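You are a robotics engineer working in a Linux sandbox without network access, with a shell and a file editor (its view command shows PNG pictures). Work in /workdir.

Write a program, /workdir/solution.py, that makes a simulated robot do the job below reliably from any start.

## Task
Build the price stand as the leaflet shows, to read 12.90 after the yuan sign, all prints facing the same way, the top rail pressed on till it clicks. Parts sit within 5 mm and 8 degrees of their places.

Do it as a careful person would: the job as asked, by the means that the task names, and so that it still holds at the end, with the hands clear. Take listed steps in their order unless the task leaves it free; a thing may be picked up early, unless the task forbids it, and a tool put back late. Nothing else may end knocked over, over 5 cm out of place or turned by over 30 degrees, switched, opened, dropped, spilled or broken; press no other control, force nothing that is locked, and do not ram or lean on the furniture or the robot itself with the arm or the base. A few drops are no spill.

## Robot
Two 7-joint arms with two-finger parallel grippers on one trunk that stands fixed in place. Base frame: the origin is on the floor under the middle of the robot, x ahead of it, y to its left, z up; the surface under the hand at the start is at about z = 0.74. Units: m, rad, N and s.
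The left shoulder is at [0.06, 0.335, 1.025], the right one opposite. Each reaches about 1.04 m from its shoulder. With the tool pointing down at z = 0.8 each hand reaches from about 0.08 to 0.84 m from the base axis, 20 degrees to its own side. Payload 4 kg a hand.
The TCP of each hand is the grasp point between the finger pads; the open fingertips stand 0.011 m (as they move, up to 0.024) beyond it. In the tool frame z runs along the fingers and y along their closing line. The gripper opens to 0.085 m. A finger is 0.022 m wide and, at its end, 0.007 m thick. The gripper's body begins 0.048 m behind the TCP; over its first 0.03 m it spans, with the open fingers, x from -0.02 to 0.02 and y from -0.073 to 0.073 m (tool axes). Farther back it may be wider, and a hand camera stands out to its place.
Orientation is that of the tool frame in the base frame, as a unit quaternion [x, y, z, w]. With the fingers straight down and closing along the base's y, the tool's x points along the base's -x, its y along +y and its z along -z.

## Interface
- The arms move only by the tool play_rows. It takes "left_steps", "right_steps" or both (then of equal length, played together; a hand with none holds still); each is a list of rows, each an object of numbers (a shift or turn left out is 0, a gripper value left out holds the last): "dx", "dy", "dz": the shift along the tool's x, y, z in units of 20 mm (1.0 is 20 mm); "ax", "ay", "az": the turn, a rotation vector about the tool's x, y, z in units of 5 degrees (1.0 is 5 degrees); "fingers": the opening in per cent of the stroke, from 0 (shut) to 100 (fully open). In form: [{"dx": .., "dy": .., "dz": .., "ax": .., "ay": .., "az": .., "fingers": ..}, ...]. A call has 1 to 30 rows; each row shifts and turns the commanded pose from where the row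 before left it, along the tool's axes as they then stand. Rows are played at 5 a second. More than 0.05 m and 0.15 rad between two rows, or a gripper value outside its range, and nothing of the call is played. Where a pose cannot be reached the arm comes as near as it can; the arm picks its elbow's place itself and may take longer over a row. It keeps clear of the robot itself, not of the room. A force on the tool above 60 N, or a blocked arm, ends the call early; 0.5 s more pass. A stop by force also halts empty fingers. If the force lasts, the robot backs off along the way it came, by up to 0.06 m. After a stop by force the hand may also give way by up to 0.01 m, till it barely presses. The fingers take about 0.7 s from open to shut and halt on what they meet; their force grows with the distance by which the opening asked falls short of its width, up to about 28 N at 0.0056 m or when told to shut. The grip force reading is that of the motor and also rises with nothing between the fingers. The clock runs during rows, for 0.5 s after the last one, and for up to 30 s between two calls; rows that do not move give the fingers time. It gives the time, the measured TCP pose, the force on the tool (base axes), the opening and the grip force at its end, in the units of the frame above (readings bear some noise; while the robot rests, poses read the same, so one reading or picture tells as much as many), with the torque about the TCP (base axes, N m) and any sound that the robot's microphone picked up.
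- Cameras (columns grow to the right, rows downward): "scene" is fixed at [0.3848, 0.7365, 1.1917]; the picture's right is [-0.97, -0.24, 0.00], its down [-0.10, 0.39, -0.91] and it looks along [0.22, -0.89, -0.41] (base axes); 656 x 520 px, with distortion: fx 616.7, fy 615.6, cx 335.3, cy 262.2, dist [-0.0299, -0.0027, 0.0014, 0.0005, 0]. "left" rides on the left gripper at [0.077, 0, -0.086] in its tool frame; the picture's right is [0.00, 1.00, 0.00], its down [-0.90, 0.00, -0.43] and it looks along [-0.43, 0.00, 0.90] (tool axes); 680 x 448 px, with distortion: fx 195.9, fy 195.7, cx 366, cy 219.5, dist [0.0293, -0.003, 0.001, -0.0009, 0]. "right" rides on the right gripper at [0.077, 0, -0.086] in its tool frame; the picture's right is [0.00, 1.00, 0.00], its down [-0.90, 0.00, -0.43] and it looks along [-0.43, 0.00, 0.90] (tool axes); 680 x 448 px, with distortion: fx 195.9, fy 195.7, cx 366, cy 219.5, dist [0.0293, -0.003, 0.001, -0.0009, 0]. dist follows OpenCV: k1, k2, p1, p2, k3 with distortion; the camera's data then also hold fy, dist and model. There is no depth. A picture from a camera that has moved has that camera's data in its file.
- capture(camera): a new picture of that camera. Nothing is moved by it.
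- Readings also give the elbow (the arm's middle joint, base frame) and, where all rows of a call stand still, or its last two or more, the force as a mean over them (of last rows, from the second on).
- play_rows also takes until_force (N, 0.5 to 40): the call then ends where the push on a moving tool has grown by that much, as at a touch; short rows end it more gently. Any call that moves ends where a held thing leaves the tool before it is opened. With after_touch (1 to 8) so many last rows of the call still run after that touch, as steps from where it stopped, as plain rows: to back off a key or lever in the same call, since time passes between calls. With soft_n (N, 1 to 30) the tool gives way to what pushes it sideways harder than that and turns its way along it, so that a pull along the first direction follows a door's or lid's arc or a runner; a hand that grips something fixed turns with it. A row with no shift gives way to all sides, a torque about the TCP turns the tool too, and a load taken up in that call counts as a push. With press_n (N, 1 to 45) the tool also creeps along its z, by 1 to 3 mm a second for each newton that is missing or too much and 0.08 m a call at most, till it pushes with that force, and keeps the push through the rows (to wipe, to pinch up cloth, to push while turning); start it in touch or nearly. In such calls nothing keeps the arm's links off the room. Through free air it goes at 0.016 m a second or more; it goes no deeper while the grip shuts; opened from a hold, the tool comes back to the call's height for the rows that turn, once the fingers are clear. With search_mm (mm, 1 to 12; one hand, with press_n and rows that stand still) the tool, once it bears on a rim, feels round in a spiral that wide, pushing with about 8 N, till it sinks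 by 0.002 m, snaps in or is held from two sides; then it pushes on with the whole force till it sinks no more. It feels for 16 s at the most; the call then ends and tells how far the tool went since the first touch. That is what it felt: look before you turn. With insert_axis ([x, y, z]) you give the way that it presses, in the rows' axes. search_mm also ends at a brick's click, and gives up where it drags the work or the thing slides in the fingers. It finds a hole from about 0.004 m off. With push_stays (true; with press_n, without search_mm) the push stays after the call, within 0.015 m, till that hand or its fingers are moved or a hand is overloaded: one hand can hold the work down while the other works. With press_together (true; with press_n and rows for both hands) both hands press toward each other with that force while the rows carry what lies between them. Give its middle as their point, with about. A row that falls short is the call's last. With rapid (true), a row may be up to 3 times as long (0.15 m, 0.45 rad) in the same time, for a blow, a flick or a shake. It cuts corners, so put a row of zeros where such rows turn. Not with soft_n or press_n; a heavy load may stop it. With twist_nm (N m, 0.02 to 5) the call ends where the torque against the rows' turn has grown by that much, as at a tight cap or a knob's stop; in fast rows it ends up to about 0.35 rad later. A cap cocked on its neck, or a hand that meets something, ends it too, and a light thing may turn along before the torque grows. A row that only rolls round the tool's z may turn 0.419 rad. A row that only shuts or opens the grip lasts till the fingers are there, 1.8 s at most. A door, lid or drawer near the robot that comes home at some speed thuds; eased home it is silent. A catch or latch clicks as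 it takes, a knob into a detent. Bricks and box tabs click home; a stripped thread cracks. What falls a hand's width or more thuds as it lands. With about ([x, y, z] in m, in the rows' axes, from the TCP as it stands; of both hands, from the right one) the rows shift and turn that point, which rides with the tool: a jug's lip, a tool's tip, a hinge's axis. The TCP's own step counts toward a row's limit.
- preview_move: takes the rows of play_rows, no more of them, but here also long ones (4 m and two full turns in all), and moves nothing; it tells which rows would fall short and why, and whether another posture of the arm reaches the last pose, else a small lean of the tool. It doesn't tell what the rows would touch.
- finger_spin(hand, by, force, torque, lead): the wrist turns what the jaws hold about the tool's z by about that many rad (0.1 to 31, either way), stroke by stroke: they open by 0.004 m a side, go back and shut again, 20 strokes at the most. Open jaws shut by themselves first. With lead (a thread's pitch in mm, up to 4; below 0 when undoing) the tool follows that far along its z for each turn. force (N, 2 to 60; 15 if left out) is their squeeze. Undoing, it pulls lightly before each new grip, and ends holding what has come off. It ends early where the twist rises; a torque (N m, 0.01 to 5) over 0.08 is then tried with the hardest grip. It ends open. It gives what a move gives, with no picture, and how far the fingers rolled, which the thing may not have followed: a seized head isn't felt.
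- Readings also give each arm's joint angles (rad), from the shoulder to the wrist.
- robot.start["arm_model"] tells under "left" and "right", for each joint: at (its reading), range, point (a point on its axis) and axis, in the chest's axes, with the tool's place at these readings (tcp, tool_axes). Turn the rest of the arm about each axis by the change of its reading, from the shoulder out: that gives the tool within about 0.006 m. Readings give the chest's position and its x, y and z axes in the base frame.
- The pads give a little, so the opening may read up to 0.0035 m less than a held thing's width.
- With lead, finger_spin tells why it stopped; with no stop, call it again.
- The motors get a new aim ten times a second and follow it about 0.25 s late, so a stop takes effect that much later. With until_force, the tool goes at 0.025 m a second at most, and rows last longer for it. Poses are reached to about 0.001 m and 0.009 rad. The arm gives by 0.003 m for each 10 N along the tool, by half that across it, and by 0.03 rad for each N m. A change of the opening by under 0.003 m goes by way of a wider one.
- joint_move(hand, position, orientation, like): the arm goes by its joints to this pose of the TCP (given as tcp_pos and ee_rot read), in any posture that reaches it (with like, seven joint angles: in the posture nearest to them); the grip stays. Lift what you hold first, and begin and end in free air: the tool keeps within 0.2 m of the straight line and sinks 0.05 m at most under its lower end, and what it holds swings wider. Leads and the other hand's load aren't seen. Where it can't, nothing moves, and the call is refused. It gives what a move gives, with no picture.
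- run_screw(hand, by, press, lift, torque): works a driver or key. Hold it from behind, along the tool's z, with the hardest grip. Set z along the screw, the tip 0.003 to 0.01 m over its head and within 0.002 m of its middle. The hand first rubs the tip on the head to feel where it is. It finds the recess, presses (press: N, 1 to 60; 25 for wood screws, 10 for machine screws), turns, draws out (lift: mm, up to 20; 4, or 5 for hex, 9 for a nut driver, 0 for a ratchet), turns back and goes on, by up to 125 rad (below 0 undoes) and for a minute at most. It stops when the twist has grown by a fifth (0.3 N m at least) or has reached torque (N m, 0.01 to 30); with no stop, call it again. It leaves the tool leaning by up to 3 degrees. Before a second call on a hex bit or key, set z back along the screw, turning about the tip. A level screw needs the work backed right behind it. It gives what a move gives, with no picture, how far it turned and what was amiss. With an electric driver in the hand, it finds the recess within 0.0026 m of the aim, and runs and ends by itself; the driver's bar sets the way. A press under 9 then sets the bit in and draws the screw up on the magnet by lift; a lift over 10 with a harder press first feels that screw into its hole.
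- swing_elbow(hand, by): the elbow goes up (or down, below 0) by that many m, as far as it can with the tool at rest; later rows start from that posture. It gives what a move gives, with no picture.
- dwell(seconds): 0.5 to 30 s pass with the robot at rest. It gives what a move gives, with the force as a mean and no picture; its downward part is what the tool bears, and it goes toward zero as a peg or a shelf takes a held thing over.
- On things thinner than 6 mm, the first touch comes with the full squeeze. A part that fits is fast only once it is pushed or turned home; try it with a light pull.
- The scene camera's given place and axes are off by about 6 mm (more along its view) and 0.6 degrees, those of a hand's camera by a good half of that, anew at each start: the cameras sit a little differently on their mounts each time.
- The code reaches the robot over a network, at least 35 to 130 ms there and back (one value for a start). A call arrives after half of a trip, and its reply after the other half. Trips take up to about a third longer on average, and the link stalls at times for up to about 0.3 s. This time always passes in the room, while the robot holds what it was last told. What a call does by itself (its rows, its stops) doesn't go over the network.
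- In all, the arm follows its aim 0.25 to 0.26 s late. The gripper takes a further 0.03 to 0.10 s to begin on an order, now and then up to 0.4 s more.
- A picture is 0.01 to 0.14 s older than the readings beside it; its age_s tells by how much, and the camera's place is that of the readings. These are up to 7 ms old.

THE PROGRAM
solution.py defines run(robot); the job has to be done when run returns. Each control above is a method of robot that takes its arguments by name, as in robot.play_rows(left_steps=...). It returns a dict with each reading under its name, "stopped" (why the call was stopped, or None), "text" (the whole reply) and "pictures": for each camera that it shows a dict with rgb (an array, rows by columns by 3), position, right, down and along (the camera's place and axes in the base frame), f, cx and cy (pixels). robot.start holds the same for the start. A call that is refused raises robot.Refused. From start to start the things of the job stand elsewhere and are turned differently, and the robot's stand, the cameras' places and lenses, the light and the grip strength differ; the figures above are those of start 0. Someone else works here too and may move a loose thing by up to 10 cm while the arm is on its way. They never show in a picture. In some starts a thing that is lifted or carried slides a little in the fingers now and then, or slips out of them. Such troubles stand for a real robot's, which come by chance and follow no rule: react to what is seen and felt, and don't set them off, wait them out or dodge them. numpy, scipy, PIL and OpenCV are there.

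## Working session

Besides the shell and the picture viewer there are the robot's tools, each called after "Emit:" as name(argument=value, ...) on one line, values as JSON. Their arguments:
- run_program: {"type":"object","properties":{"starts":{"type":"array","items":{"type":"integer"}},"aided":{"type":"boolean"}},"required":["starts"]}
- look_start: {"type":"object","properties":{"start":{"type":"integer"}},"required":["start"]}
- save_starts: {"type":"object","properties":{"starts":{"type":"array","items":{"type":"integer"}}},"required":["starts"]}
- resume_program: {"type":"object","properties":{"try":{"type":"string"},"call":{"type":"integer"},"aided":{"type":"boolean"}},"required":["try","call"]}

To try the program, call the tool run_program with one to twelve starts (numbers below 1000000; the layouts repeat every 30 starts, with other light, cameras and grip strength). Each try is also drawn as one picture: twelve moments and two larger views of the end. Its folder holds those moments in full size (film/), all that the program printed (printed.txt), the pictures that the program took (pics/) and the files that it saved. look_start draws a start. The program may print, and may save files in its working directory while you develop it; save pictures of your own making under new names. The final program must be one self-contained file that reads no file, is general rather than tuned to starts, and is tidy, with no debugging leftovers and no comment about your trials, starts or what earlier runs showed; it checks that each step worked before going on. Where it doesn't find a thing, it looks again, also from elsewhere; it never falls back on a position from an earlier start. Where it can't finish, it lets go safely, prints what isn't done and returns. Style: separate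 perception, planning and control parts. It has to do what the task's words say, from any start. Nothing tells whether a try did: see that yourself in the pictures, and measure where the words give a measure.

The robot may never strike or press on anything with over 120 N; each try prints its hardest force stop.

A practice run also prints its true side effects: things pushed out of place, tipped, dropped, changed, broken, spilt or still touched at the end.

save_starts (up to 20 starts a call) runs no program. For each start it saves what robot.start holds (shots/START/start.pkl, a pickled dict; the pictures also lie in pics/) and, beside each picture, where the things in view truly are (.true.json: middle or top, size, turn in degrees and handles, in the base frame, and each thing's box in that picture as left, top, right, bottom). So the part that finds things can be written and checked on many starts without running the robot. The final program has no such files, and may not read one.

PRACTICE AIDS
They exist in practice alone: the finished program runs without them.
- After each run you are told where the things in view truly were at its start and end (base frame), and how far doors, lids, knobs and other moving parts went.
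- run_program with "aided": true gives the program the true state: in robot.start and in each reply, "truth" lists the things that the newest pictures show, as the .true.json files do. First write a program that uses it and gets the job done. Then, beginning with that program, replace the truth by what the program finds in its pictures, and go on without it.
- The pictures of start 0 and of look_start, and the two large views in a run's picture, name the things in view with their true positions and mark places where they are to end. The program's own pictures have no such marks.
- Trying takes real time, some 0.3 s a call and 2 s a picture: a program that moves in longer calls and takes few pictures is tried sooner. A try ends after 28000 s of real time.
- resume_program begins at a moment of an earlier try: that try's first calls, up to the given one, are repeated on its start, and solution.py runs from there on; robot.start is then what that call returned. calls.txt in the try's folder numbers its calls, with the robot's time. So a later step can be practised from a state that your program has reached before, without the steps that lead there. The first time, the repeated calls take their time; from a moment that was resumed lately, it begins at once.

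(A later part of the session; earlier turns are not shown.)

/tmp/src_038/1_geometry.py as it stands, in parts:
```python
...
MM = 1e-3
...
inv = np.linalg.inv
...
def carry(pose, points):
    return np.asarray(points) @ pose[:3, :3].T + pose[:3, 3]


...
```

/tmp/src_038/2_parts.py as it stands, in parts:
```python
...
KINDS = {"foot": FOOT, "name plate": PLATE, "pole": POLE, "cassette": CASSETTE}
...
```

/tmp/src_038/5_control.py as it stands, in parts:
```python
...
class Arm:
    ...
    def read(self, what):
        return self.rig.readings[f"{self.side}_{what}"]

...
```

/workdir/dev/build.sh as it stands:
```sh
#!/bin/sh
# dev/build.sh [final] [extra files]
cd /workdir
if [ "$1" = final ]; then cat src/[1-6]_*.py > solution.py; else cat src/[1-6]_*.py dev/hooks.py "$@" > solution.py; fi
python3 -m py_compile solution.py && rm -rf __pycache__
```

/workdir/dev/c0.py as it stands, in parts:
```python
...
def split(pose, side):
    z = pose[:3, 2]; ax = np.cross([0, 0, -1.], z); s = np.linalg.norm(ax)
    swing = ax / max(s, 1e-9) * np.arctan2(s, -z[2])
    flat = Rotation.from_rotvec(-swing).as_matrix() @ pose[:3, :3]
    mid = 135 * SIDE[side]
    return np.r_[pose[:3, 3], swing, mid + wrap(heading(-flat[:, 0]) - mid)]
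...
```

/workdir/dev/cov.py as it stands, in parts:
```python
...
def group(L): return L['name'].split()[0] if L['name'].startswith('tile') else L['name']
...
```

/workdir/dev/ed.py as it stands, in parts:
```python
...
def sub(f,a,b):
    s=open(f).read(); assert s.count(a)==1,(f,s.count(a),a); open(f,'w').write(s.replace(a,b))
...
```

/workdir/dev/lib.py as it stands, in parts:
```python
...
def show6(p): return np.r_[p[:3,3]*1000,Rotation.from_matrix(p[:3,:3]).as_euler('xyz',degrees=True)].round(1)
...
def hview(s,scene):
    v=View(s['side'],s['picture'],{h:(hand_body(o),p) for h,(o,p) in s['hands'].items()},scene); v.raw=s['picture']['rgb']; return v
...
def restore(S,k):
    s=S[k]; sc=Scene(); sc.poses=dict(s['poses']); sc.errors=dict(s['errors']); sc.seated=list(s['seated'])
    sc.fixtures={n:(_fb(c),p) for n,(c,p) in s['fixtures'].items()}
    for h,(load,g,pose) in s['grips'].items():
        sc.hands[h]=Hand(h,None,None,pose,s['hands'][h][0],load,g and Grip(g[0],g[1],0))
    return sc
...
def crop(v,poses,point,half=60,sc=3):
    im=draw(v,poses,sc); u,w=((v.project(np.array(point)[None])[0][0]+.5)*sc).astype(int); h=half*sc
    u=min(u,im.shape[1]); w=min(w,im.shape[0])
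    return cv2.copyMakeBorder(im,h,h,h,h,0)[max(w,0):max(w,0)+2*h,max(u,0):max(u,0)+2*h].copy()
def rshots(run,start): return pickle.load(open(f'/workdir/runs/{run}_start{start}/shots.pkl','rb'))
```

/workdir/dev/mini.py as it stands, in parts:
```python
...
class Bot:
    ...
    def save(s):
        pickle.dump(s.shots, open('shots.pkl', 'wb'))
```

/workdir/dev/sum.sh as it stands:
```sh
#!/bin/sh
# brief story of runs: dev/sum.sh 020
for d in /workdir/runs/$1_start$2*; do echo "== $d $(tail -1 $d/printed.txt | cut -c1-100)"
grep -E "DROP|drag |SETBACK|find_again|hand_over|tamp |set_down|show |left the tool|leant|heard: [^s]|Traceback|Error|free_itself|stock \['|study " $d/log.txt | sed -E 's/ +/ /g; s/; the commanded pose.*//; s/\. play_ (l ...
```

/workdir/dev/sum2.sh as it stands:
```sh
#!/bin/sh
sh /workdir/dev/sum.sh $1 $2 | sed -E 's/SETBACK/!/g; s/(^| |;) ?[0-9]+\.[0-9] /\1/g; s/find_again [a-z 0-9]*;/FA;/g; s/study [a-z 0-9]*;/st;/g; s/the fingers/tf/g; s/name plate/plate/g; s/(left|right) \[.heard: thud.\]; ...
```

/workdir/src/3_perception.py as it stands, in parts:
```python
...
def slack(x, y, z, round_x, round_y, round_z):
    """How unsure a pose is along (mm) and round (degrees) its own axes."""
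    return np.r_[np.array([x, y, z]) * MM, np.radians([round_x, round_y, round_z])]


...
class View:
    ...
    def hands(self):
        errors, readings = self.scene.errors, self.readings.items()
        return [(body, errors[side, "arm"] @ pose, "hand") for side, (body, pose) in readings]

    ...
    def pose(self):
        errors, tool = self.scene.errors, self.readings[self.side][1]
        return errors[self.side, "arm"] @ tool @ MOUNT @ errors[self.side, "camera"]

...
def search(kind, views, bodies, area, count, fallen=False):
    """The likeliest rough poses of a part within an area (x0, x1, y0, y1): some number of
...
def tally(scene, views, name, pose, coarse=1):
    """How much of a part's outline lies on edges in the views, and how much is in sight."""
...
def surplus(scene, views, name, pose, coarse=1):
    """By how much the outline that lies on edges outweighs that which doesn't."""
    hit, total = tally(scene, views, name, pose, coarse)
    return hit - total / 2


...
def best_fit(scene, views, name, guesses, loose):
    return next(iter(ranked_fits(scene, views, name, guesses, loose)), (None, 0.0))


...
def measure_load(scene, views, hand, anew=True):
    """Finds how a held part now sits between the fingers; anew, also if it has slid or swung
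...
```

```bash
cd /workdir && sh dev/build.sh final; sed -n '/do_step  pole/,/do_step  cassette/p' runs/040_start514/log.txt | grep -E "load|SETB|check_seat" | cut -c1-150
```

```text
 242.0      load pole [32, 33] sup 0.70 slid (-2.2 0.3 3.8|-0.1 9.5 -0.0)  off seat (-1.4 1.2 63.3|-0.2 9.3 -0.2)
 242.0      SETBACK the pole has shifted in the fingers
 251.7      load pole [34, 35] sup 0.71 slid (0.5 0.0 0.6|0.0 -0.6 0.0)  off seat (-0.6 1.5 60.5|0.3 -0.4 0.1)
 258.1      load pole [36, 37] sup 0.72 slid (0.2 0.1 -0.3|-0.0 0.3 -0.0)  off seat (0.8 -0.9 37.9|0.1 0.4 0.1)
 263.6      load pole [38, 39] sup 0.72 slid (-0.0 0.1 -0.3|-0.0 -0.2 -0.0)  off seat (-0.7 0.1 39.1|-0.1 -0.3 -0.1)
 266.0      load pole [40, 41] sup 0.73 slid (-0.2 -0.0 0.7|-0.0 0.0 0.0)  off seat (0.4 -0.1 38.5|-0.1 -0.3 -0.0)
 277.6      load pole [42, 43] sup 0.66 slid (-1.2 -0.0 0.9|0.1 -0.1 0.0)  off seat (-4.0 0.5 28.9|-0.0 1.0 -0.1)
 282.2      SETBACK the pole didn't go in
 285.6      load pole [44, 45] sup 0.70 slid (-1.2 0.0 0.3|0.0 0.4 0.0)  off seat (-1.8 -0.2 58.8|0.4 0.5 -0.0)
 292.1      load pole [46, 47] sup 0.72 slid (0.7 0.1 -0.5|-0.1 0.1 -0.0)  off seat (0.5 -0.6 38.0|-0.1 0.1 -0.0)
 305.1      load pole [48, 49] sup 0.66 slid (-1.0 -0.1 0.5|0.1 -0.2 0.1)  off seat (-4.5 0.4 29.7|1.1 -0.2 0.2)
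 309.5      SETBACK the pole didn't go in
 313.0      load pole [50, 51] sup 0.62 slid (-0.1 -0.1 -0.1|0.1 -0.0 0.1)  off seat (0.5 0.2 59.5|0.2 -0.3 0.3)
 318.4      load pole [52, 53] sup 0.74 slid (0.5 0.2 -0.5|-0.0 0.3 -0.1)  off seat (0.9 -0.5 39.2|-0.1 0.3 0.1)
 319.8      load pole [54, 55] sup 0.74 slid (0.7 -0.1 -0.0|0.1 0.2 0.1)  off seat (0.6 -0.1 38.3|0.1 0.1 0.1)
 333.4      load pole [56, 57] sup 0.68 slid (-1.5 -0.1 0.7|0.1 -0.2 0.0)  off seat (-4.5 0.5 29.4|1.5 0.5 0.3)
 337.7      SETBACK the pole didn't go in
 397.2      load pole [65, 66] sup 0.62 slid (-1.3 0.3 2.9|-0.4 0.9 -0.1)  off seat (0.6 0.1 61.4|-0.5 0.7 -0.2)
 403.8      load pole [67, 68] sup 0.60 slid (0.2 -0.1 0.4|0.2 -0.1 0.1)  off seat (-0.1 0.7 39.1|0.3 -0.2 -0.0)
 415.0      check_seat pole [69, 70] sup 0.69 off seat (-0.4 0.1 -0.5|-0.3 -0.4 -0.1) home 
```

```bash
cd /workdir && cut -c1-75 /tmp/p1.txt; OMP_NUM_THREADS=1 python3 - <<'E'
exec(open('/workdir/dev/lib.py').read())
S=rshots('040',514); tiles=[]
sc=restore(S,33); grip0=sc.hands['left'].grip.pose
for ks in ([32,33],[36,37]):
    sc=restore(S,ks[-1]); V=[hview(S[k],sc) for k in ks]; hand=sc.hands['left']; name='pole'
    exp=hand.pose@inv(grip0); axes=abs(grip0[:3,:3]); loose=(slack(2,.3,3,.5,1.5,.7).reshape(2,3)@axes.T).ravel()
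    p0,_=best_fit(sc,V,name,[exp],loose); measure_load(sc,V,hand,ks[0]==32); best=sc.poses[name]
    for p in (p0,best):
        print(ks,show6(inv(exp)@p),[np.round(tally(sc,[v],name,p,1),1).tolist() for v in V])
        for v in V: tiles.append(crop(v,{name:p},carry(exp,np.array([0,0,.035])),half=42,sc=4))
im=np.vstack([np.hstack(tiles[:4]),np.hstack(tiles[4:])])
from PIL import Image; Image.fromarray(im).save('v/a.png')
E
grep -n "def tally" -A14 src/3_perception.py | cut -d- -f2-; sed -n '/^class Outline/,/^def fit/p' src/3_perception.py | head -0; grep -n "^def \|^class " src/3_perception.py | sed -n 12,26p | tr '\n' ' '
```

```text
031_start450 pole 24 [-2.4  4.6  2.8] sup 0.71/0.65 gain 3.7 | ETBACK the p
031_start450 pole 32 [  0.2 -23.5  -4.3] sup 0.69/0.51 gain 10.7 | 0.5 -0.4
031_start452 pole 23 [  0.6 -25.5  -3.1] sup 0.72/0.61 gain 11.9 | .4 -0.6|
032_start421 name 15 [  2.3 -14.2   1.9] sup 0.86/0.58 gain 46.9 | .9 -0.5|
032_start421 pole 24 [ -6.  -19.2   3.1] sup 0.80/0.63 gain 18.8 | 0.1 0.4|
032_start424 pole 23 [ -7.2 -24.9   3.9] sup 0.47/0.08 gain 24.8 |  the lef
032_start436 name 15 [ -4.  -17.4   2.2] sup 0.90/0.47 gain 77.3 | -0.5 0.6
032_start447 name 15 [  1.8 -11.4   0. ] sup 0.90/0.54 gain 54.8 |  -0.9 0.
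032_start447 pole 22 [  0.5 -20.9  -0.3] sup 0.52/0.40 gain 10.5 |  the lef
032_start447 pole 24 [-0. -0.  0.] sup 0.35/0.16 gain -4.3 | CK the pole le
[32, 33] [-0.   0.2  1.3 -0.3  0.8 -0. ] [[17.8, 33.4], [12.6, 16.8]]
[32, 33] [-2.2  0.3  3.8 -0.1  9.5 -0. ] [[24.7, 28.5], [13.4, 18.0]]
[36, 37] [ 0.8  0.2  0.9 -0.2  0.  -0.1] [[11.3, 27.2], [8.4, 9.3]]
[36, 37] [-1.5  0.4  4.1 -0.1  9.2 -0.1] [[24.7, 28.4], [11.2, 13.6]]
492:def tally(scene, views, name, pose, coarse=1):
    """How much of a part's outline lies on edges in the views, and how much is in sight."""
    hit, total, others = 0.0, 0.0, scene.bodies(but=[name])
    for view in views:
        _, normals, offsets, weights = match_edges(view, KINDS[name], pose, others, 2 * coarse)
        blur = coarse * np.hypot(0.55, 0.6 * MM * norm(normals, axis=1))
        hit += weights @ np.exp(-0.5 * np.nan_to_num(offsets / blur, nan=9) ** 2)
        total += weights.sum()
    return hit, total


def support(scene, views, name, pose, coarse=1):
    """The share of a part's outline that lies on edges; low if little of it is in sight."""
    hit, total = tally(scene, views, name, pose, coarse)
    return hit / (total + 8)
295:def pose_of(state): 299:def search(kind, views, bodies, area, count, fallen=False): 321:def search_on_foot(kind, views, bodies, foot, count): 332:def footprints(body, poses): 339:def footholds(kind, bodies, area, fallen, rng, count=60000): 348:def seed_states(field, solid, spots, rng, count=2000): 358:def climb(rate, states, steps, size, count, rng, brood=24): 373:def apart(points, distance, count): 382:def outline(view, kind, pose, others): 411:def in_the_way(bodies, eye, sight): 419:def match_edges(view, kind, pose, others, reach): 454:def leverage(pose, points, normals): 460:def fit(scene, views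, guesses, reaches, calibrate=False): 492:def tally(scene, views, name, pose, coarse=1): 503:def support(scene, views, name, pose, coarse=1): 
```

View /workdir/v/a.png

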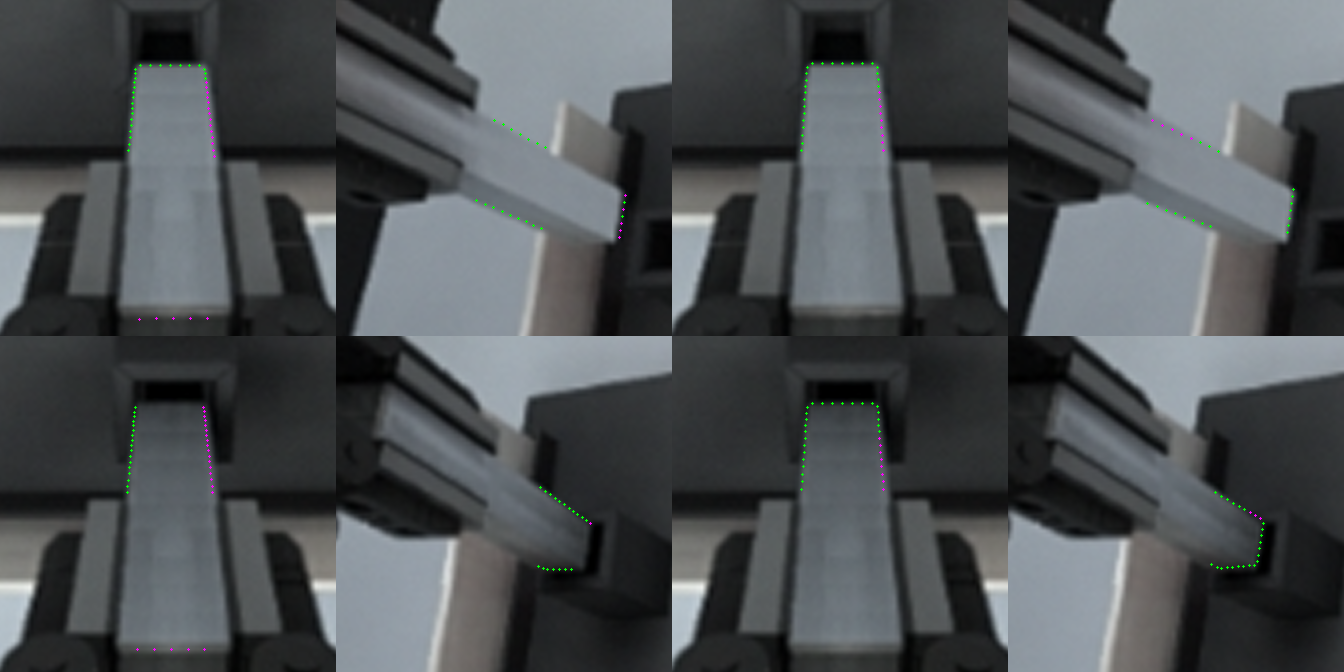

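```bash
cd /workdir && md5sum solution.py /tmp/solution_038.py && diff solution.py /tmp/solution_038.py; grep -n "def measure_load" -A95 src/*.py | cut -d- -f3- | head -150
```

```text
997bc52427b6a3279380db75f39b5dbd  solution.py
29f622987c69aa740fb12972257badb5  /tmp/solution_038.py
1311d1310
<     proof = 7 if KINDS[name].look == "light" else 3  # a light part's end is easily mistaken
1315,1316c1314
<         doubt = min(distance / (2 * MM), proof) + min(angle / 2, 4)
<         return surplus(scene, views, name, pose) - doubt
---
>         return surplus(scene, views, name, pose) - min(distance / (2 * MM), 3) - min(angle / 2, 4)
src/3_perception.py:766:def measure_load(scene, views, hand, anew=True):
    """Finds how a held part now sits between the fingers; anew, also if it has slid or swung
    far. Gives the fit's support."""
    name, axes = hand.load, abs(hand.grip.pose[:3, :3])
    loose = (slack(2, 0.3, 3, 0.5, 1.5, 0.7).reshape(2, 3) @ axes.T).ravel()
    expected = hand.pose @ inv(hand.grip.pose)
    proof = 7 if KINDS[name].look == "light" else 3  # a light part's end is easily mistaken

    def merit(pose):
        distance, angle = gap(pose, expected)
        doubt = min(distance / (2 * MM), proof) + min(angle / 2, 4)
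        return surplus(scene, views, name, pose) - doubt

    def best_of(guesses):
        fits = ranked_fits(scene, views, name, guesses, loose)
        return max(fits, key=lambda pair: (is_pinched(hand, pair[0]), merit(pair[0])))

    guesses = slips(hand, slid(scene, views, name, expected)) if anew else [expected]
    pose, share = best_of(guesses)
    distance, angle = gap(pose, expected)
    if anew and (distance > 6 * MM or angle > 4):
        pose, share = best_of(glides(hand, pose))
    if anew and share < SURE:
        pose, share = best_of([pose, *glides(hand, expected)])
    if share > SURE:
        scene.poses[name] = pose
        hand.grip = replace(hand.grip, pose=inv(pose) @ hand.pose)
    return share


def is_pinched(hand, pose):
    """Whether a hand's load would be between the pads at a pose."""
    x, z = np.mgrid[-9:10:3, -30:0:3].reshape(2, -1) * MM
    pad = np.c_[x, np.full(len(x), hand.opening / 2), z + finger_reach(hand.opening)]
    return KINDS[hand.load].body.distance(carry(inv(pose) @ hand.pose, pad)).min() < 3 * MM


def slips(hand, pose):
    """A held part's pose, and those to which it may slide or swing between the pads, or in
    which it may hang askew from their tips."""
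    down, tips = -hand.pose[2, :3] * [1, 0, 1], finger_reach(hand.opening) * Z
    moves = [shift(*down * depth * MM) for depth in (0, -12, -6, 6, 12, 19, 26)]
    lowest = moves[-1]
    moves += [about(tips, turn("x", angle)) @ lowest for angle in (-17, -10, 10, 17)]
    moves += [about(15 * MM * Z, turn("y", angle)) for angle in (-30, -18, -8, 8, 18, 30)]
    return [hand.pose @ move @ inv(hand.pose) @ pose for move in moves]


def glides(hand, pose):
    """Poses of a held part that share one of its long edges with a given pose, or nearly."""
    closing, middle = hand.grip.pose[:3, 1], KINDS[hand.load].body.middle
    swings = [about(middle, twist(np.r_[0, 0, 0, closing * angle])) for angle in (0, -0.08, 0.08)]
    ways = [axis for axis in (X, Y, Z) if abs(axis @ closing) < 0.5]
    steps = [shift(*way * step * MM) for way in ways for step in range(-30, 31, 5)]
    poses = [pose @ step @ swing for step in steps for swing in swings]
    return [pose, *(other for other in poses if is_pinched(hand, other))]
```

```bash
cd /workdir && cat dev/t_pole.py; ls runs | tail -20
```

```text
import sys
exec(open('/workdir/dev/lib.py').read())
import re
for d in sorted(sum([glob.glob('/workdir/runs/%s_start*'%r) for r in sys.argv[1:]],[])):
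    try: S=pickle.load(open(d+'/shots.pkl','rb'))
    except Exception: continue
    L=open(d+'/log.txt').read().split('\n'); prev=''
    for i,l in enumerate(L):
        m=re.search(r'load (pole|name plate) \[([\d, ]+)\]',l)
        if ' insert ' in l: prev='anew'
        if not m or prev!='anew': continue
        prev=''; n,ks=m.group(1),[int(x) for x in m.group(2).split(',')]
        sc=restore(S,ks[-1]); V=[hview(S[k],sc) for k in ks]; hand=[h for h in sc.hands.values() if h.load==n][0]
        exp=hand.pose@inv(hand.grip.pose); axes=abs(hand.grip.pose[:3,:3]); loose=(slack(2,.3,3,.5,1.5,.7).reshape(2,3)@axes.T).ravel()
        p0,s0=best_fit(sc,V,n,[exp],loose); u0=surplus(sc,V,n,p0)
        s=measure_load(sc,V,hand); p=sc.poses[n]; dist,ang=gap(p,p0)
        if dist>3.5*MM or ang>3:
            nxt=[x for x in L[i:i+22] if 'SETBACK' in x or 'check_seat' in x][:1]
            print(d[-12:],n[:4],ks[0],show6(inv(exp)@p)[[0,2,4]],'sup %.2f/%.2f gain %.1f'%(s,s0,surplus(sc,V,n,p)-u0),'|',(nxt[0][-28:] if nxt else ''))
036_start499
036_start500
036_start501
036_start502
037_start488
037_start499
038_start503
038_start504
038_start505
038_start506
038_start507
038_start508
038_start509
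038_start510
038_start511
038_start512
038_start513
038_start514
039_start514
040_start514
```

```bash
cd /workdir && timeout 560 python3 dev/t_pole.py 039 040 036 035 034 033 2>&1 | tail -40; sh dev/sum2.sh 040 "" 900 | cut -c1-220 | head -60
```

```text
035_start486 pole 112 [  0.2 -20.2   1.1] sup 0.54/0.31 gain 28.8 | e has shifted in the fingers
040_start514 pole 32 [-2.2  3.8  9.5] sup 0.70/0.52 gain 9.5 | e has shifted in the fingers
== 040_start514 The price stand is built.
! the top rail isn't where it was;FA;st;set_down right ;st;! the pole has shifted in tf;! the pole didn't go in;! the pole didn't go in;! the pole didn't go in;set_down left ;FA;st;
```

```bash
cd /workdir && grep -n "^def \|^class " src/6_job.py src/5_control.py | cut -c1-150
```

```text
src/6_job.py:10:class Scout:
src/6_job.py:170:class Builder:
src/6_job.py:459:def run(robot):
src/5_control.py:10:class Setback(Exception):
src/5_control.py:18:class Rig:
src/5_control.py:54:class Arm:
```

```bash
cd /workdir && sed -n 170,480p src/6_job.py
```

```text
class Builder:
    """Goes through the leaflet's steps."""

    def __init__(self, robot):
        self.scene = Scene()
        self.rig = Rig(robot, self.scene)
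        self.scout = Scout(self.rig)
        self.arms = self.rig.arms
        self.tamps = dict.fromkeys(SEATS, 0)
        self.misses = {name: [] for name in KINDS}  # tool poses at which a grip has failed
        self.dragged = {name: [] for name in KINDS}  # directions in which a part was drawn
        self.pulls = 0

    # ---- Handling ----

    def holder_of(self, name):
        return next((arm for arm in self.arms.values() if arm.hand.load == name), None)

    def is_latched(self, name):
        return name == "top rail" and self.rig.heard_click

    def is_unlatched(self, name):
        return name == "top rail" and not self.rig.heard_click

    def take_hold(self, name, extra=lambda tool: 0.0):
        """Grips a part at rest, if it can be in another way than those that have failed. Gives
        the arm that holds it and the grasp."""
        scene, misses = self.scene, self.misses[name]

        def doubt(tool):
            return extra(tool) + sum(norm(tool - miss) < 0.5 for miss in misses)

        for number, grasp in zip(range(8), grasps(scene, name, doubt)):
            arm, tool = self.arms[grasp.side], grasp.tool(scene.poses[name])
            seats = is_in_turn(scene, name) and seat_options(scene, arm.side, name, grasp.grip)
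            if seats and number == 0:
                self.scout.watch_seat(arm.other, name)
            else:
                arm.other.park()
            if arm.go_past(tool @ shift(z=-grasp.approach), grasp.opening):
                break
        else:
            misses.append(EYE)
            scene.forget(name)
            raise Setback(f"there is no free grip on the {name}")
        try:
            loose = 0.3 * resting_slack(name, scene.poses[name])
            self.scout.confirm(self.rig.look(arm), name, loose, anew=True)
            arm.close_on(name, grasp)
        except Setback:
            misses.append(tool)
            scene.forget(name)
            raise
        misses.clear()
        return arm, grasp

    def pick_up(self, name):
        arm, grasp = self.take_hold(name)
        if grasp.approach > 1.2 * APPROACH:
            arm.back_off(grasp.approach, step=0.008)
        else:
            arm.lift(30 * MM)
        return arm

    def drag(self, name):
        """Draws a part that can't be gripped into the open. Says whether there was a way."""
        scene = self.scene
        for side, tool, way, back in itertools.islice(drags(scene, name, self.dragged[name]), 6):
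            arm = self.arms[side]
            arm.other.park()
            if arm.go_past(tool @ shift(z=-back), opening=0):
                self.misses[name].clear()
                self.dragged[name].append(unit(way))
                scene.move(name, shift(*way) @ scene.poses[name])
                scene.forget(name)
                if not arm.follow([tool @ shift(z=-15 * MM)], until_force=3):
                    arm.follow([tool @ shift(z=5 * MM)], step=0.002, until_force=2)
                    arm.wipe(4, way)
                arm.back_off(back)
                return True
        return False

    def set_down(self, arm, zones):
        """Puts the held part on the open table."""
        name, stands = arm.hand.load, can_stand(self.scene, arm.hand.load)
        arm.other.park()
        places = free_places(self.scene, arm.hand, zones)
        tool = arm.go_first(places, lambda tool: shift(z=2 * HOVER) @ tool)
        arm.follow([shift(z=-4 * MM) @ tool], step=0.002, until_force=3)
        arm.let_go()
        if not stands:
            self.scene.forget(name)

    def hand_over(self, giver):
        """Passes a part held by its edges to the other hand, which takes it by the top."""
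        scene, name, taker = self.scene, giver.hand.load, giver.other
        taker.park()
        if not scene.is_oriented(name):
            self.scout.show(giver)
        _, grasp = giver.go_first(meetings(scene, giver.hand), lambda meeting: meeting[0])
        waits = [grasp.tool(scene.poses[name]) @ shift(z=-back) for back in (0.08, 0.1, 0.12)]
        if not any(taker.go(wait, grasp.opening) for wait in waits):
            raise Setback("the hands can't meet", taker)
        measure_load(scene, self.rig.look(giver, taker), giver.hand)
        taker.follow([grasp.tool(scene.poses[name]) @ shift(z=-APPROACH)], step=0.015)
        measure_load(scene, self.rig.look(giver, taker), giver.hand)
        taker.close_on(name, grasp)
        giver.let_go(8 * MM)
        giver.back_off(30 * MM)
        giver.park()

    def line_up(self, arm):
        """Brings the held part just over its seat, by both cameras. Gives the seat's turn."""
        scene, hand, name = self.scene, arm.hand, arm.hand.load
        twins = [twin for _, twin in seat_options(scene, arm.side, name, hand.grip)]
        twin = arm.go_first(twins, lambda twin: over_seat(scene, hand, twin, HOVER))
        self.scout.watch_seat(arm.other, name)
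        for attempt in range(4):
            views = self.rig.look(arm, arm.other)
            self.scout.confirm(views, "foot", slack(2, 2, 0.5, 0.05, 0.05, 1), anew=attempt == 0)
            if SEATS[name][0] != "foot":
                self.scout.confirm(views, SEATS[name][0], slack(0.5, 0.5, 0.5, 0.5, 0.3, 1))
            if measure_load(scene, views, hand, anew=attempt == 0) < FAINT:
                hand.setbacks = MOST_SETBACKS
                raise Setback(f"the {name} doesn't sit in the fingers as it did")
            goal = over_seat(scene, hand, twin, 5 * MM)
            error, angle = (arm.pose - goal)[:3, 3], gap(arm.pose, goal)[1]
            if angle > 7 or norm(error[:2]) > 15 * MM:
                raise Setback(f"the {name} has shifted in the fingers")
            if norm(error[:2]) < 0.8 * MM and abs(error[2]) < 3 * MM and angle < 1:
                break
            arm.settle(goal)
        return twin

    def insert(self, arm):
        """Pushes the held part into its seat and lets go of it."""
        scene, hand, name = self.scene, arm.hand, arm.hand.load
        kind, twin = KINDS[name], self.line_up(arm)
        mouth = over_seat(scene, hand, twin, 0)
        if arm.follow([shift(z=-5 * MM) @ mouth], step=0.002, until_force=4):
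            arm.press(5, 6, soft_n=2)
        if arm.pose[2, 3] > mouth[2, 3] - 3 * MM or self.is_unlatched(name):
            arm.press(kind.push, 5, search_mm=4)
        arm.press(kind.push, int(8 + 300 * kind.depth), soft_n=2)
        amiss = ("out", "high") if name == "top rail" else ("out",)
        if scene.seating(name) in amiss or self.is_unlatched(name):
            measure_load(scene, self.rig.look(arm, arm.other), hand)
        strayed = norm((arm.pose - mouth)[:2, 3]) > 6 * MM
        if (strayed or scene.seating(name) in amiss) and not self.is_latched(name):
            arm.ease_off()
            arm.lift(max(mouth[2, 3] - arm.pose[2, 3], 0) + 15 * MM)
            raise Setback(f"the {name} didn't go in")
        arm.let_go()
        self.scout.check_seat(self.rig.look(arm, arm.other), name)

    def tamp(self, name):
        """Presses a part that stands in its seat home with the shut fingertips."""
        scene, kind = self.scene, KINDS[name]
        self.tamps[name] += 1
        side, tool = tamping_pose(scene, name)
        arm = self.arms[side]
        self.scout.watch_seat(arm.other, name)
        arm.go_first([shift(z=0.02) @ tool], opening=0)
        arm.settle(shift(z=4 * MM) @ tool)
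        arm.follow([shift(z=-3 * MM) @ tool], step=0.002, until_force=3)
        arm.press(kind.push * (1 + self.tamps[name] / 4), 15, soft_n=2)
        arm.ease_off()
        arm.back_off(APPROACH)
        self.scout.check_seat(self.rig.look(arm, arm.other), name)

    # ---- Steps ----

    def place_foot(self):
        """Works toward a free foot where both hands can build on it. Says whether it is so."""
        scene = self.scene
        way = pull_to_site(scene) if self.pulls < 3 and "pole" not in scene.seated else np.zeros(3)
        zones = building_zones(scene.poses["foot"], way)
        arm = self.holder_of("top rail")
        early = "cassette" not in scene.seated
        if early and (arm or room([scene.body("top rail")], zones) < 5 * MM):
            self.set_down(arm or self.pick_up("top rail"), zones)
        elif way.any():
            arm, _ = self.take_hold("foot", lambda tool: -2 * abs(tool[:3, 1] @ unit(way)))
            self.pulls += 1
            centred = np.array([np.clip(way[0], -abs(way[1]), abs(way[1])), way[1], 0])
            foot, stops = scene.poses["foot"], [shift(*step) @ arm.pose for step in (centred, way)]
            arm.follow(stops, step=0.005, until_force=28)
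            arm.let_go(20 * MM)
            drawn, scene.poses["foot"] = stood("foot", scene.poses["foot"]), foot
            if not self.scout.study("foot", drawn):
                raise Setback("the foot isn't where it was drawn to")
        else:
            return True
        return False

    def fit_part(self, name):
        """Takes a part one stage nearer to its seat. Says whether it is seated."""
        scene, arm = self.scene, self.holder_of(name)
        if arm is None:
            state = scene.seating(name)
            proud = state == "high" or (state == "home" and self.is_unlatched(name))
            if proud and self.tamps[name] < 2:
                self.tamp(name)
                return False
            if state == "home" or self.is_latched(name):
                return True
            if is_upright(scene.poses[name]) and not scene.is_oriented(name):
                if not self.scout.study(name, scene.poses[name]):
                    raise Setback(f"the {name} isn't where it was")
            awkward = len(self.misses[name]) > 2 or not any(grasps(scene, name))
            if awkward and self.drag(name):
                return False
            arm, self.tamps[name] = self.pick_up(name), 0
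        hopeful = arm.hand.setbacks < MOST_SETBACKS
        if hopeful and seat_options(scene, arm.side, name, arm.hand.grip):
            self.insert(arm)
        elif hopeful and not can_stand(scene, name) and any(meetings(scene, arm.hand)):
            self.hand_over(arm)
        else:
            self.set_down(arm, building_zones(scene.poses["foot"], np.zeros(3)))
        return False

    def do_step(self, name):
        """Works on one of the leaflet's steps until it is done."""
        scene, reasons = self.scene, ["too many tries"]
        for _ in range(24):
            try:
                self.scout.find_lost()
                if self.place_foot() and (name == "foot" or self.fit_part(name)):
                    scene.count_seated(name)
                    return
            except Setback as setback:
                self.recover(setback)
                reasons.append(str(setback))
                if reasons[-5:] == 5 * reasons[-1:]:
                    break
        raise Setback(f"{name}: {reasons[-1]}")

    def recover(self, setback):
        """Lets things come to rest after a setback, and frees an arm that is stuck."""
        for hand in self.scene.hands.values():
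            hand.setbacks += 1
        with suppress(Setback):
            self.rig.call("dwell", seconds=1)
            if setback.stuck:
                setback.stuck.free_itself()

    def set_price(self):
        """Puts the tiles in. One that is out of reach waits till the others have made room."""
        for name in PRICE_TILES:
            try:
                self.do_step(name)
            except Setback:
                if self.holder_of(name):
                    raise
                self.scout.find_lost()
        for name in [name for name in PRICE_TILES if name not in self.scene.seated]:
            self.misses[name].clear()
            self.do_step(name)

    def build(self):
        for arm in self.arms.values():
            arm.home()
        self.scout.find_everything()
        for name in ("foot", "name plate", "pole", "cassette"):
            self.do_step(name)
        self.set_price()
        self.rig.heard_click = False
        for name in ("top rail", "star"):
            self.do_step(name)
        for name in self.scout.inspect():
            self.scene.seated.remove(name)
            if name not in CARDS:
                raise Setback(f"the {name} has left its seat")
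            self.scene.forget(name)
            self.do_step(name)
        if not self.is_latched("top rail"):
            raise Setback("the top rail wasn't heard to click")

    def stand_down(self):
        """Puts down what is still held and takes the hands away."""
        for arm in self.arms.values():
            with suppress(Setback):
                if arm.hand.load:
                    self.set_down(arm, [])
            with suppress(Setback):
                arm.park()


def run(robot):
    builder = Builder(robot)
    try:
        builder.build()
        print("The price stand is built.")
    except Setback as setback:
        left = [name for name in STEPS if name not in builder.scene.seated]
        print(f"Stopped ({setback}). Not done: {', '.join(left) or 'the last check'}.")
    finally:
        builder.stand_down()
```

```bash
cd /workdir && grep -n -i "pole\|SETBACK" runs/040_start514/log.txt | cut -c1-200 | head -70
```

```text
18:  45.5  way round pole [6, 7, 8, 9] (553.1 168.8 746.0|0.4 -0.3 -178.2) lead inf sup 0.65
32:  45.5      pole (553.3 168.6 746.1|0.4 0.0 -178.2) 0.72 
38:  78.2      SETBACK the top rail isn't where it was
100: 226.5  do_step  pole
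101: 226.5    take_hold  pole
103: 233.2      confirm pole [31] sup 0.47 moved (-0.3 0.4 0.0|-0.0 -0.0 -0.1) 
104: 233.2      close_on left pole grasp(left w16 o36 (0.0 0.0 74.1|180.0 0.0 180.0))
111: 242.0      load pole [32, 33] sup 0.70 slid (-2.2 0.3 3.8|-0.1 9.5 -0.0)  off seat (-1.4 1.2 63.3|-0.2 9.3 -0.2)
112: 242.0      SETBACK the pole has shifted in the fingers
116: 251.7      load pole [34, 35] sup 0.71 slid (0.5 0.0 0.6|0.0 -0.6 0.0)  off seat (-0.6 1.5 60.5|0.3 -0.4 0.1)
119: 258.1      load pole [36, 37] sup 0.72 slid (0.2 0.1 -0.3|-0.0 0.3 -0.0)  off seat (0.8 -0.9 37.9|0.1 0.4 0.1)
122: 263.6      load pole [38, 39] sup 0.72 slid (-0.0 0.1 -0.3|-0.0 -0.2 -0.0)  off seat (-0.7 0.1 39.1|-0.1 -0.3 -0.1)
125: 266.0      load pole [40, 41] sup 0.73 slid (-0.2 -0.0 0.7|-0.0 0.0 0.0)  off seat (0.4 -0.1 38.5|-0.1 -0.3 -0.0)
130: 277.6      load pole [42, 43] sup 0.66 slid (-1.2 -0.0 0.9|0.1 -0.1 0.0)  off seat (-4.0 0.5 28.9|-0.0 1.0 -0.1)
132: 282.2      SETBACK the pole didn't go in
136: 285.6      load pole [44, 45] sup 0.70 slid (-1.2 0.0 0.3|0.0 0.4 0.0)  off seat (-1.8 -0.2 58.8|0.4 0.5 -0.0)
139: 292.1      load pole [46, 47] sup 0.72 slid (0.7 0.1 -0.5|-0.1 0.1 -0.0)  off seat (0.5 -0.6 38.0|-0.1 0.1 -0.0)
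144: 305.1      load pole [48, 49] sup 0.66 slid (-1.0 -0.1 0.5|0.1 -0.2 0.1)  off seat (-4.5 0.4 29.7|1.1 -0.2 0.2)
146: 309.5      SETBACK the pole didn't go in
150: 313.0      load pole [50, 51] sup 0.62 slid (-0.1 -0.1 -0.1|0.1 -0.0 0.1)  off seat (0.5 0.2 59.5|0.2 -0.3 0.3)
153: 318.4      load pole [52, 53] sup 0.74 slid (0.5 0.2 -0.5|-0.0 0.3 -0.1)  off seat (0.9 -0.5 39.2|-0.1 0.3 0.1)
156: 319.8      load pole [54, 55] sup 0.74 slid (0.7 -0.1 -0.0|0.1 0.2 0.1)  off seat (0.6 -0.1 38.3|0.1 0.1 0.1)
161: 333.4      load pole [56, 57] sup 0.68 slid (-1.5 -0.1 0.7|0.1 -0.2 0.0)  off seat (-4.5 0.5 29.4|1.5 0.5 0.3)
163: 337.7      SETBACK the pole didn't go in
168: 354.9    find_again  pole
172: 364.7      study  pole (457.5 279.1 740.4|-0.1 -0.0 -86.3)
176: 378.1        way round pole [61, 62, 63] (457.9 278.6 741.1|0.0 -0.2 -174.5) lead inf sup 0.70
177: 378.1    take_hold  pole
180: 388.0      confirm pole [64] sup 0.40 moved (0.6 0.1 0.0|0.0 0.0 -0.1) 
181: 388.0      close_on left pole grasp(left w16 o36 (0.0 0.0 74.1|180.0 0.0 180.0))
188: 397.2      load pole [65, 66] sup 0.62 slid (-1.3 0.3 2.9|-0.4 0.9 -0.1)  off seat (0.6 0.1 61.4|-0.5 0.7 -0.2)
191: 403.8      load pole [67, 68] sup 0.60 slid (0.2 -0.1 0.4|0.2 -0.1 0.1)  off seat (-0.1 0.7 39.1|0.3 -0.2 -0.0)
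195: 415.0      check_seat pole [69, 70] sup 0.69 off seat (-0.4 0.1 -0.5|-0.3 -0.4 -0.1) home 
207: 432.1      confirm pole [72, 73] sup 0.28 moved (-0.3 0.2 0.0|-0.2 -0.1 0.0) 
211: 439.4      confirm pole [74, 75] sup 0.46 moved (-0.0 0.0 -0.0|-0.0 -0.0 0.0) 
378: 729.2  inspect [] 136 late [ 0. -1.  2.] pole [-0.  1. -0.] ette [-1.  1.  1.] yuan [-1. -0. -1.] le 1 [-1.  0. -1.] le 2 [-0.  0. -0.] le 9 [ 0.  1. -3.] le 0 [ 0.  0. -2.] rail [-1. -1. -0.] st
```

```bash
cd /workdir && grep -n '"light"' src/*.py | cut -c1-170; python3 - <<'E'
exec(open('/workdir/dev/ed.py').read())
sub(V,'''    proof = 7 if KINDS[name].look == "light" else 3  # a light part's end is easily mistaken
''','''    light = KINDS[name].look == "light"
''')
sub(V,'''        doubt = min(distance / (2 * MM), proof) + min(angle / 2, 4)
        return surplus(scene, views, name, pose) - doubt
''','''        doubt = min(distance / (2 * MM), 7 if light else 3) + min(angle / 2, 4)
        if light:  # its faint edges are easily mistaken, so a large swing takes more proof
            doubt += np.clip(1.5 * (angle - 5), 0, 6)
        return surplus(scene, views, name, pose) - doubt
''')
E
sed -n 766,785p src/3_perception.py; timeout 560 python3 dev/t_pole.py 039 040 036 035 034 033 032 031 030 2>&1 | tail -40
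```

```text
src/2_parts.py:125:        Print(front, (-14, 14.5, -14, 15), large, 4.0, "light", -0.6),
src/2_parts.py:126:        Print(back, (-13, 13, -14, 14), small, 2.4, "light", -0.2),
src/2_parts.py:204:    look="light",
src/2_parts.py:212:    look="light",
src/2_parts.py:237:            look="light",
src/3_perception.py:10:ALIKE |= {"dark": ("dark", "hand"), "pale": ("light",)}
src/3_perception.py:33:    return np.minimum(rgb[..., 0], rgb[..., 1] + 0.1) if look == "light" else -rgb.mean(-1)
src/3_perception.py:41:    return 2 * np.log(abs(level(rgb, look)) + 0.3) * (1 if look == "light" else -1)
src/3_perception.py:93:        return parts + [(*f, "light" if n == "leaflet" else None) for n, f in fixtures.items()]
src/3_perception.py:211:        value = level(self.rgb, "light")
src/3_perception.py:215:        """For each pixel, how surely (0 to 1) it has the look. "light" is lighter than the
src/3_perception.py:218:            if look == "light":
src/3_perception.py:273:    if kind.look == "light":
src/3_perception.py:304:    leniency = 2 if fallen and kind.look == "light" else 6
src/3_perception.py:390:    bright = (top[0] != top[1]) & (kind.look == "light")
src/3_perception.py:402:        misleading = ALIKE.get(kind.look, ("light", "hand"))  # a hand's rim mimics a light edge
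src/3_perception.py:408:    return points[keep], along[keep], out[keep], bright[keep] | (kind.look != "light")
src/3_perception.py:529:    return hit < (0.15 if KINDS[name].look == "light" else SURE) * total - 3
src/3_perception.py:534:    return support(scene, views, name, pose) > (0.44 if KINDS[name].look == "light" else 0.55)
src/3_perception.py:610:    if kind.look == "light" and "foot" in scene.poses and all(share < 0.55 for _, share in found):
src/3_perception.py:772:    proof = 7 if KINDS[name].look == "light" else 3  # a light part's end is easily mistaken
src/6_job.py:113:        least = FAINT if KINDS[name].look == "light" else SURE
def measure_load(scene, views, hand, anew=True):
    """Finds how a held part now sits between the fingers; anew, also if it has slid or swung
    far. Gives the fit's support."""
    name, axes = hand.load, abs(hand.grip.pose[:3, :3])
    loose = (slack(2, 0.3, 3, 0.5, 1.5, 0.7).reshape(2, 3) @ axes.T).ravel()
    expected = hand.pose @ inv(hand.grip.pose)
    light = KINDS[name].look == "light"

    def merit(pose):
        distance, angle = gap(pose, expected)
        doubt = min(distance / (2 * MM), 7 if light else 3) + min(angle / 2, 4)
        if light:  # its faint edges are easily mistaken, so a large swing takes more proof
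            doubt += np.clip(1.5 * (angle - 5), 0, 6)
        return surplus(scene, views, name, pose) - doubt

    def best_of(guesses):
        fits = ranked_fits(scene, views, name, guesses, loose)
        return max(fits, key=lambda pair: (is_pinched(hand, pair[0]), merit(pair[0])))

    guesses = slips(hand, slid(scene, views, name, expected)) if anew else [expected]
030_start428 pole 117 [ -0.4 -16.8   0.3] sup 0.87/0.67 gain 22.5 |  0.1 -0.0|0.3 0.1 0.2) home 
031_start450 pole 24 [-2.4  4.6  2.8] sup 0.71/0.65 gain 3.7 | ETBACK the pole didn't go in
031_start450 pole 32 [  0.2 -23.5  -4.3] sup 0.69/0.51 gain 10.7 | 0.5 -0.4|-1.2 0.8 0.1) home 
031_start452 pole 23 [  0.6 -25.5  -3.1] sup 0.72/0.61 gain 11.9 | .4 -0.6|-0.2 -0.3 0.5) home 
032_start421 name 15 [  2.3 -14.2   1.9] sup 0.86/0.58 gain 46.9 | .9 -0.5|-0.3 0.7 -0.3) home 
032_start421 pole 24 [ -6.  -19.2   3.1] sup 0.80/0.63 gain 18.8 | 0.1 0.4|0.2 -0.2 -0.1) home 
032_start436 name 15 [ -4.  -17.4   2.2] sup 0.90/0.47 gain 77.3 | -0.5 0.6|6.4 0.4 -0.0) home 
032_start447 name 15 [  1.8 -11.4   0. ] sup 0.90/0.54 gain 54.8 |  -0.9 0.1|0.3 0.6 0.2) home 
032_start447 pole 22 [-1.4  5.5  0.7] sup 0.41/0.40 gain 1.7 |  the left hand met something
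032_start447 pole 24 [-0. -0.  0.] sup 0.35/0.16 gain -4.3 | CK the pole left the fingers
035_start486 pole 112 [  0.2 -20.2   1.1] sup 0.53/0.31 gain 27.1 | e has shifted in the fingers
```

```bash
cd /workdir && md5sum solution.py /tmp/solution_038.py && sed -n 766,782p src/3_perception.py && sed -n 196,245p src/2_parts.py; ls runs | tail -3
```

```text
997bc52427b6a3279380db75f39b5dbd  solution.py
29f622987c69aa740fb12972257badb5  /tmp/solution_038.py
def measure_load(scene, views, hand, anew=True):
    """Finds how a held part now sits between the fingers; anew, also if it has slid or swung
    far. Gives the fit's support."""
    name, axes = hand.load, abs(hand.grip.pose[:3, :3])
    loose = (slack(2, 0.3, 3, 0.5, 1.5, 0.7).reshape(2, 3) @ axes.T).ravel()
    expected = hand.pose @ inv(hand.grip.pose)
    light = KINDS[name].look == "light"

    def merit(pose):
        distance, angle = gap(pose, expected)
        doubt = min(distance / (2 * MM), 7 if light else 3) + min(angle / 2, 4)
        if light:  # its faint edges are easily mistaken, so a large swing takes more proof
            doubt += np.clip(1.5 * (angle - 5), 0, 6)
        return surplus(scene, views, name, pose) - doubt

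    def best_of(guesses):
        fits = ranked_fits(scene, views, name, guesses, loose)
        Print(shift(z=52 * MM) @ FACE_UP, (-12, 12.1, 0, 24.1), FOOT_SOCKET, 5, "dark", 0.2),
    ),
    floors=(TABLE,),
    bevel=2.7 * MM,
    trust=1.0,
)
PLATE = Kind(
    body=Body([box(-60, 60, -2, 2, 0, 36)]),
    look="light",
    grips=[grip for x in (0, -25, 25) for grip in grips((x, 0, 15), -Z, Y, 4, cost=abs(x) / 25)]
    + pinches((-60, 60, -2, 2, 0, 36), (Y, Z)),
    prints=(Print(shift(y=-2 * MM), (-54, 54, 10, 28), [[(-47, 18), (-24, 18)]], 16, "red", 0.3),),
    depth=8 * MM,
)
POLE = Kind(
    body=Body([box(-8, 8, -8, 8, 0, 85)]),
    look="light",
    grips=grips((0, 0, 50), -Z, Y, 16)
    + grips((0, 0, 66), -Z, Y, 16, cost=1)
    + grips((0, -1, 58), -Z, X, 16, lean=45, cost=1)
    + pinches((-8, 8, -8, 8, 0, 85), (X,)),
    twins=tuple(end @ turn("z", 90 * k) for end in turned_over(42.5 * MM)[::2] for k in range(4)),
    depth=34 * MM,
    push=10.0,
    rests=(EYE, FACE_UP),
)
CASSETTE = Kind(
    body=cassette_body(),
    look="red",
    grips=grips((0, 5.2, 46), -Z, Y, 3.7)
    + grips((0, -9, 42), -Z, X, 50, lean=15, cost=1)
    + grips((0, -8, 45), -Z, X, 50, lean=25, cost=1.5)
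    + grips((0, 1.5, 52), Y, X, 50, seats=False)
    + pinches((-12.5, 12.5, -12.5, 12.5, 0, 29), (X, Y))
    + pinches((-55, 55, -6.3, 7, 29, 78.5), (Z,), cost=1),
    prints=(
        Print(
            shift(y=-5 * MM),
            (-90, 90, 42, 74),
            [[(x, 36), (x, 80)] for x in (-60, -20, 20, 60)],
            pen=10,
            look="light",
            contrast=0.1,
        ),
    ),
    floors=(RACK + MM,),
    depth=28.5 * MM,
    push=10.0,
    waist=54 * MM,
)
038_start514
039_start514
040_start514
```

```bash
cd /workdir && python3 - <<'E'
import glob,re
for f in sorted(glob.glob('runs/0[23]*_start*/log.txt')):
    L=open(f).read().split('\n')
    for i,l in enumerate(L):
        m=re.search(r'load (tile \S+|name plate|pole) \[([\d, ]+)\] sup (\S+) slid \(([^|]+)\|([^)]+)\)',l)
        if not m: continue
        d=[float(x) for x in m.group(4).split()]; a=[float(x) for x in m.group(5).split()]
        D=sum(x*x for x in d)**.5; A=sum(x*x for x in a)**.5
        if (D>6 or A>5) and m.group(1)!='pole':
            print(f[5:17],m.group(1),m.group(2),m.group(3),'d %.1f a %.1f'%(D,A))
E
```

```text
028_start436 tile 0 40, 41 0.54 d 19.2 a 0.6
028_start436 tile 0 50, 51 0.60 d 40.9 a 4.8
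028_start436 tile 0 54, 55 0.64 d 23.2 a 0.7
032_start421 name plate 15, 16 0.86 d 14.5 a 1.8
032_start421 tile yuan 38, 39 0.81 d 7.4 a 0.8
032_start421 tile 1 45, 46 0.84 d 11.6 a 1.1
032_start421 tile 2 54, 55 0.84 d 8.5 a 4.0
032_start421 tile 9 61, 62 0.85 d 11.7 a 1.9
032_start421 tile 0 68, 69 0.82 d 11.3 a 4.5
032_start424 name plate 16, 17 0.70 d 10.0 a 0.3
032_start424 tile yuan 54, 55 0.85 d 11.8 a 5.3
032_start424 tile 1 63, 64 0.85 d 9.9 a 1.6
032_start424 tile 2 72, 73 0.83 d 8.9 a 2.7
032_start424 tile 0 86, 87 0.85 d 8.1 a 2.9
032_start428 name plate 22, 23 0.89 d 6.9 a 0.5
032_start428 tile 9 68, 69 0.86 d 6.7 a 2.8
032_start428 tile 0 75, 76 0.85 d 11.1 a 0.7
032_start433 tile yuan 60, 61 0.82 d 6.8 a 1.6
032_start433 tile 1 67, 68 0.87 d 6.9 a 0.9
032_start433 tile 2 76, 77 0.86 d 8.8 a 2.7
032_start433 tile 0 90, 91 0.86 d 11.4 a 2.3
032_start436 name plate 15, 16 0.90 d 17.9 a 2.2
032_start436 tile yuan 45, 46 0.83 d 12.4 a 7.5
032_start436 tile 1 58, 59 0.87 d 11.6 a 3.2
032_start436 tile 2 69, 70 0.88 d 9.0 a 3.8
032_start436 tile 9 76, 77 0.80 d 11.4 a 6.1
032_start447 name plate 15, 16 0.90 d 11.5 a 0.0
032_start447 tile 1 56, 57 0.85 d 10.7 a 4.7
032_start447 tile 9 72, 73 0.87 d 9.0 a 2.2
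```

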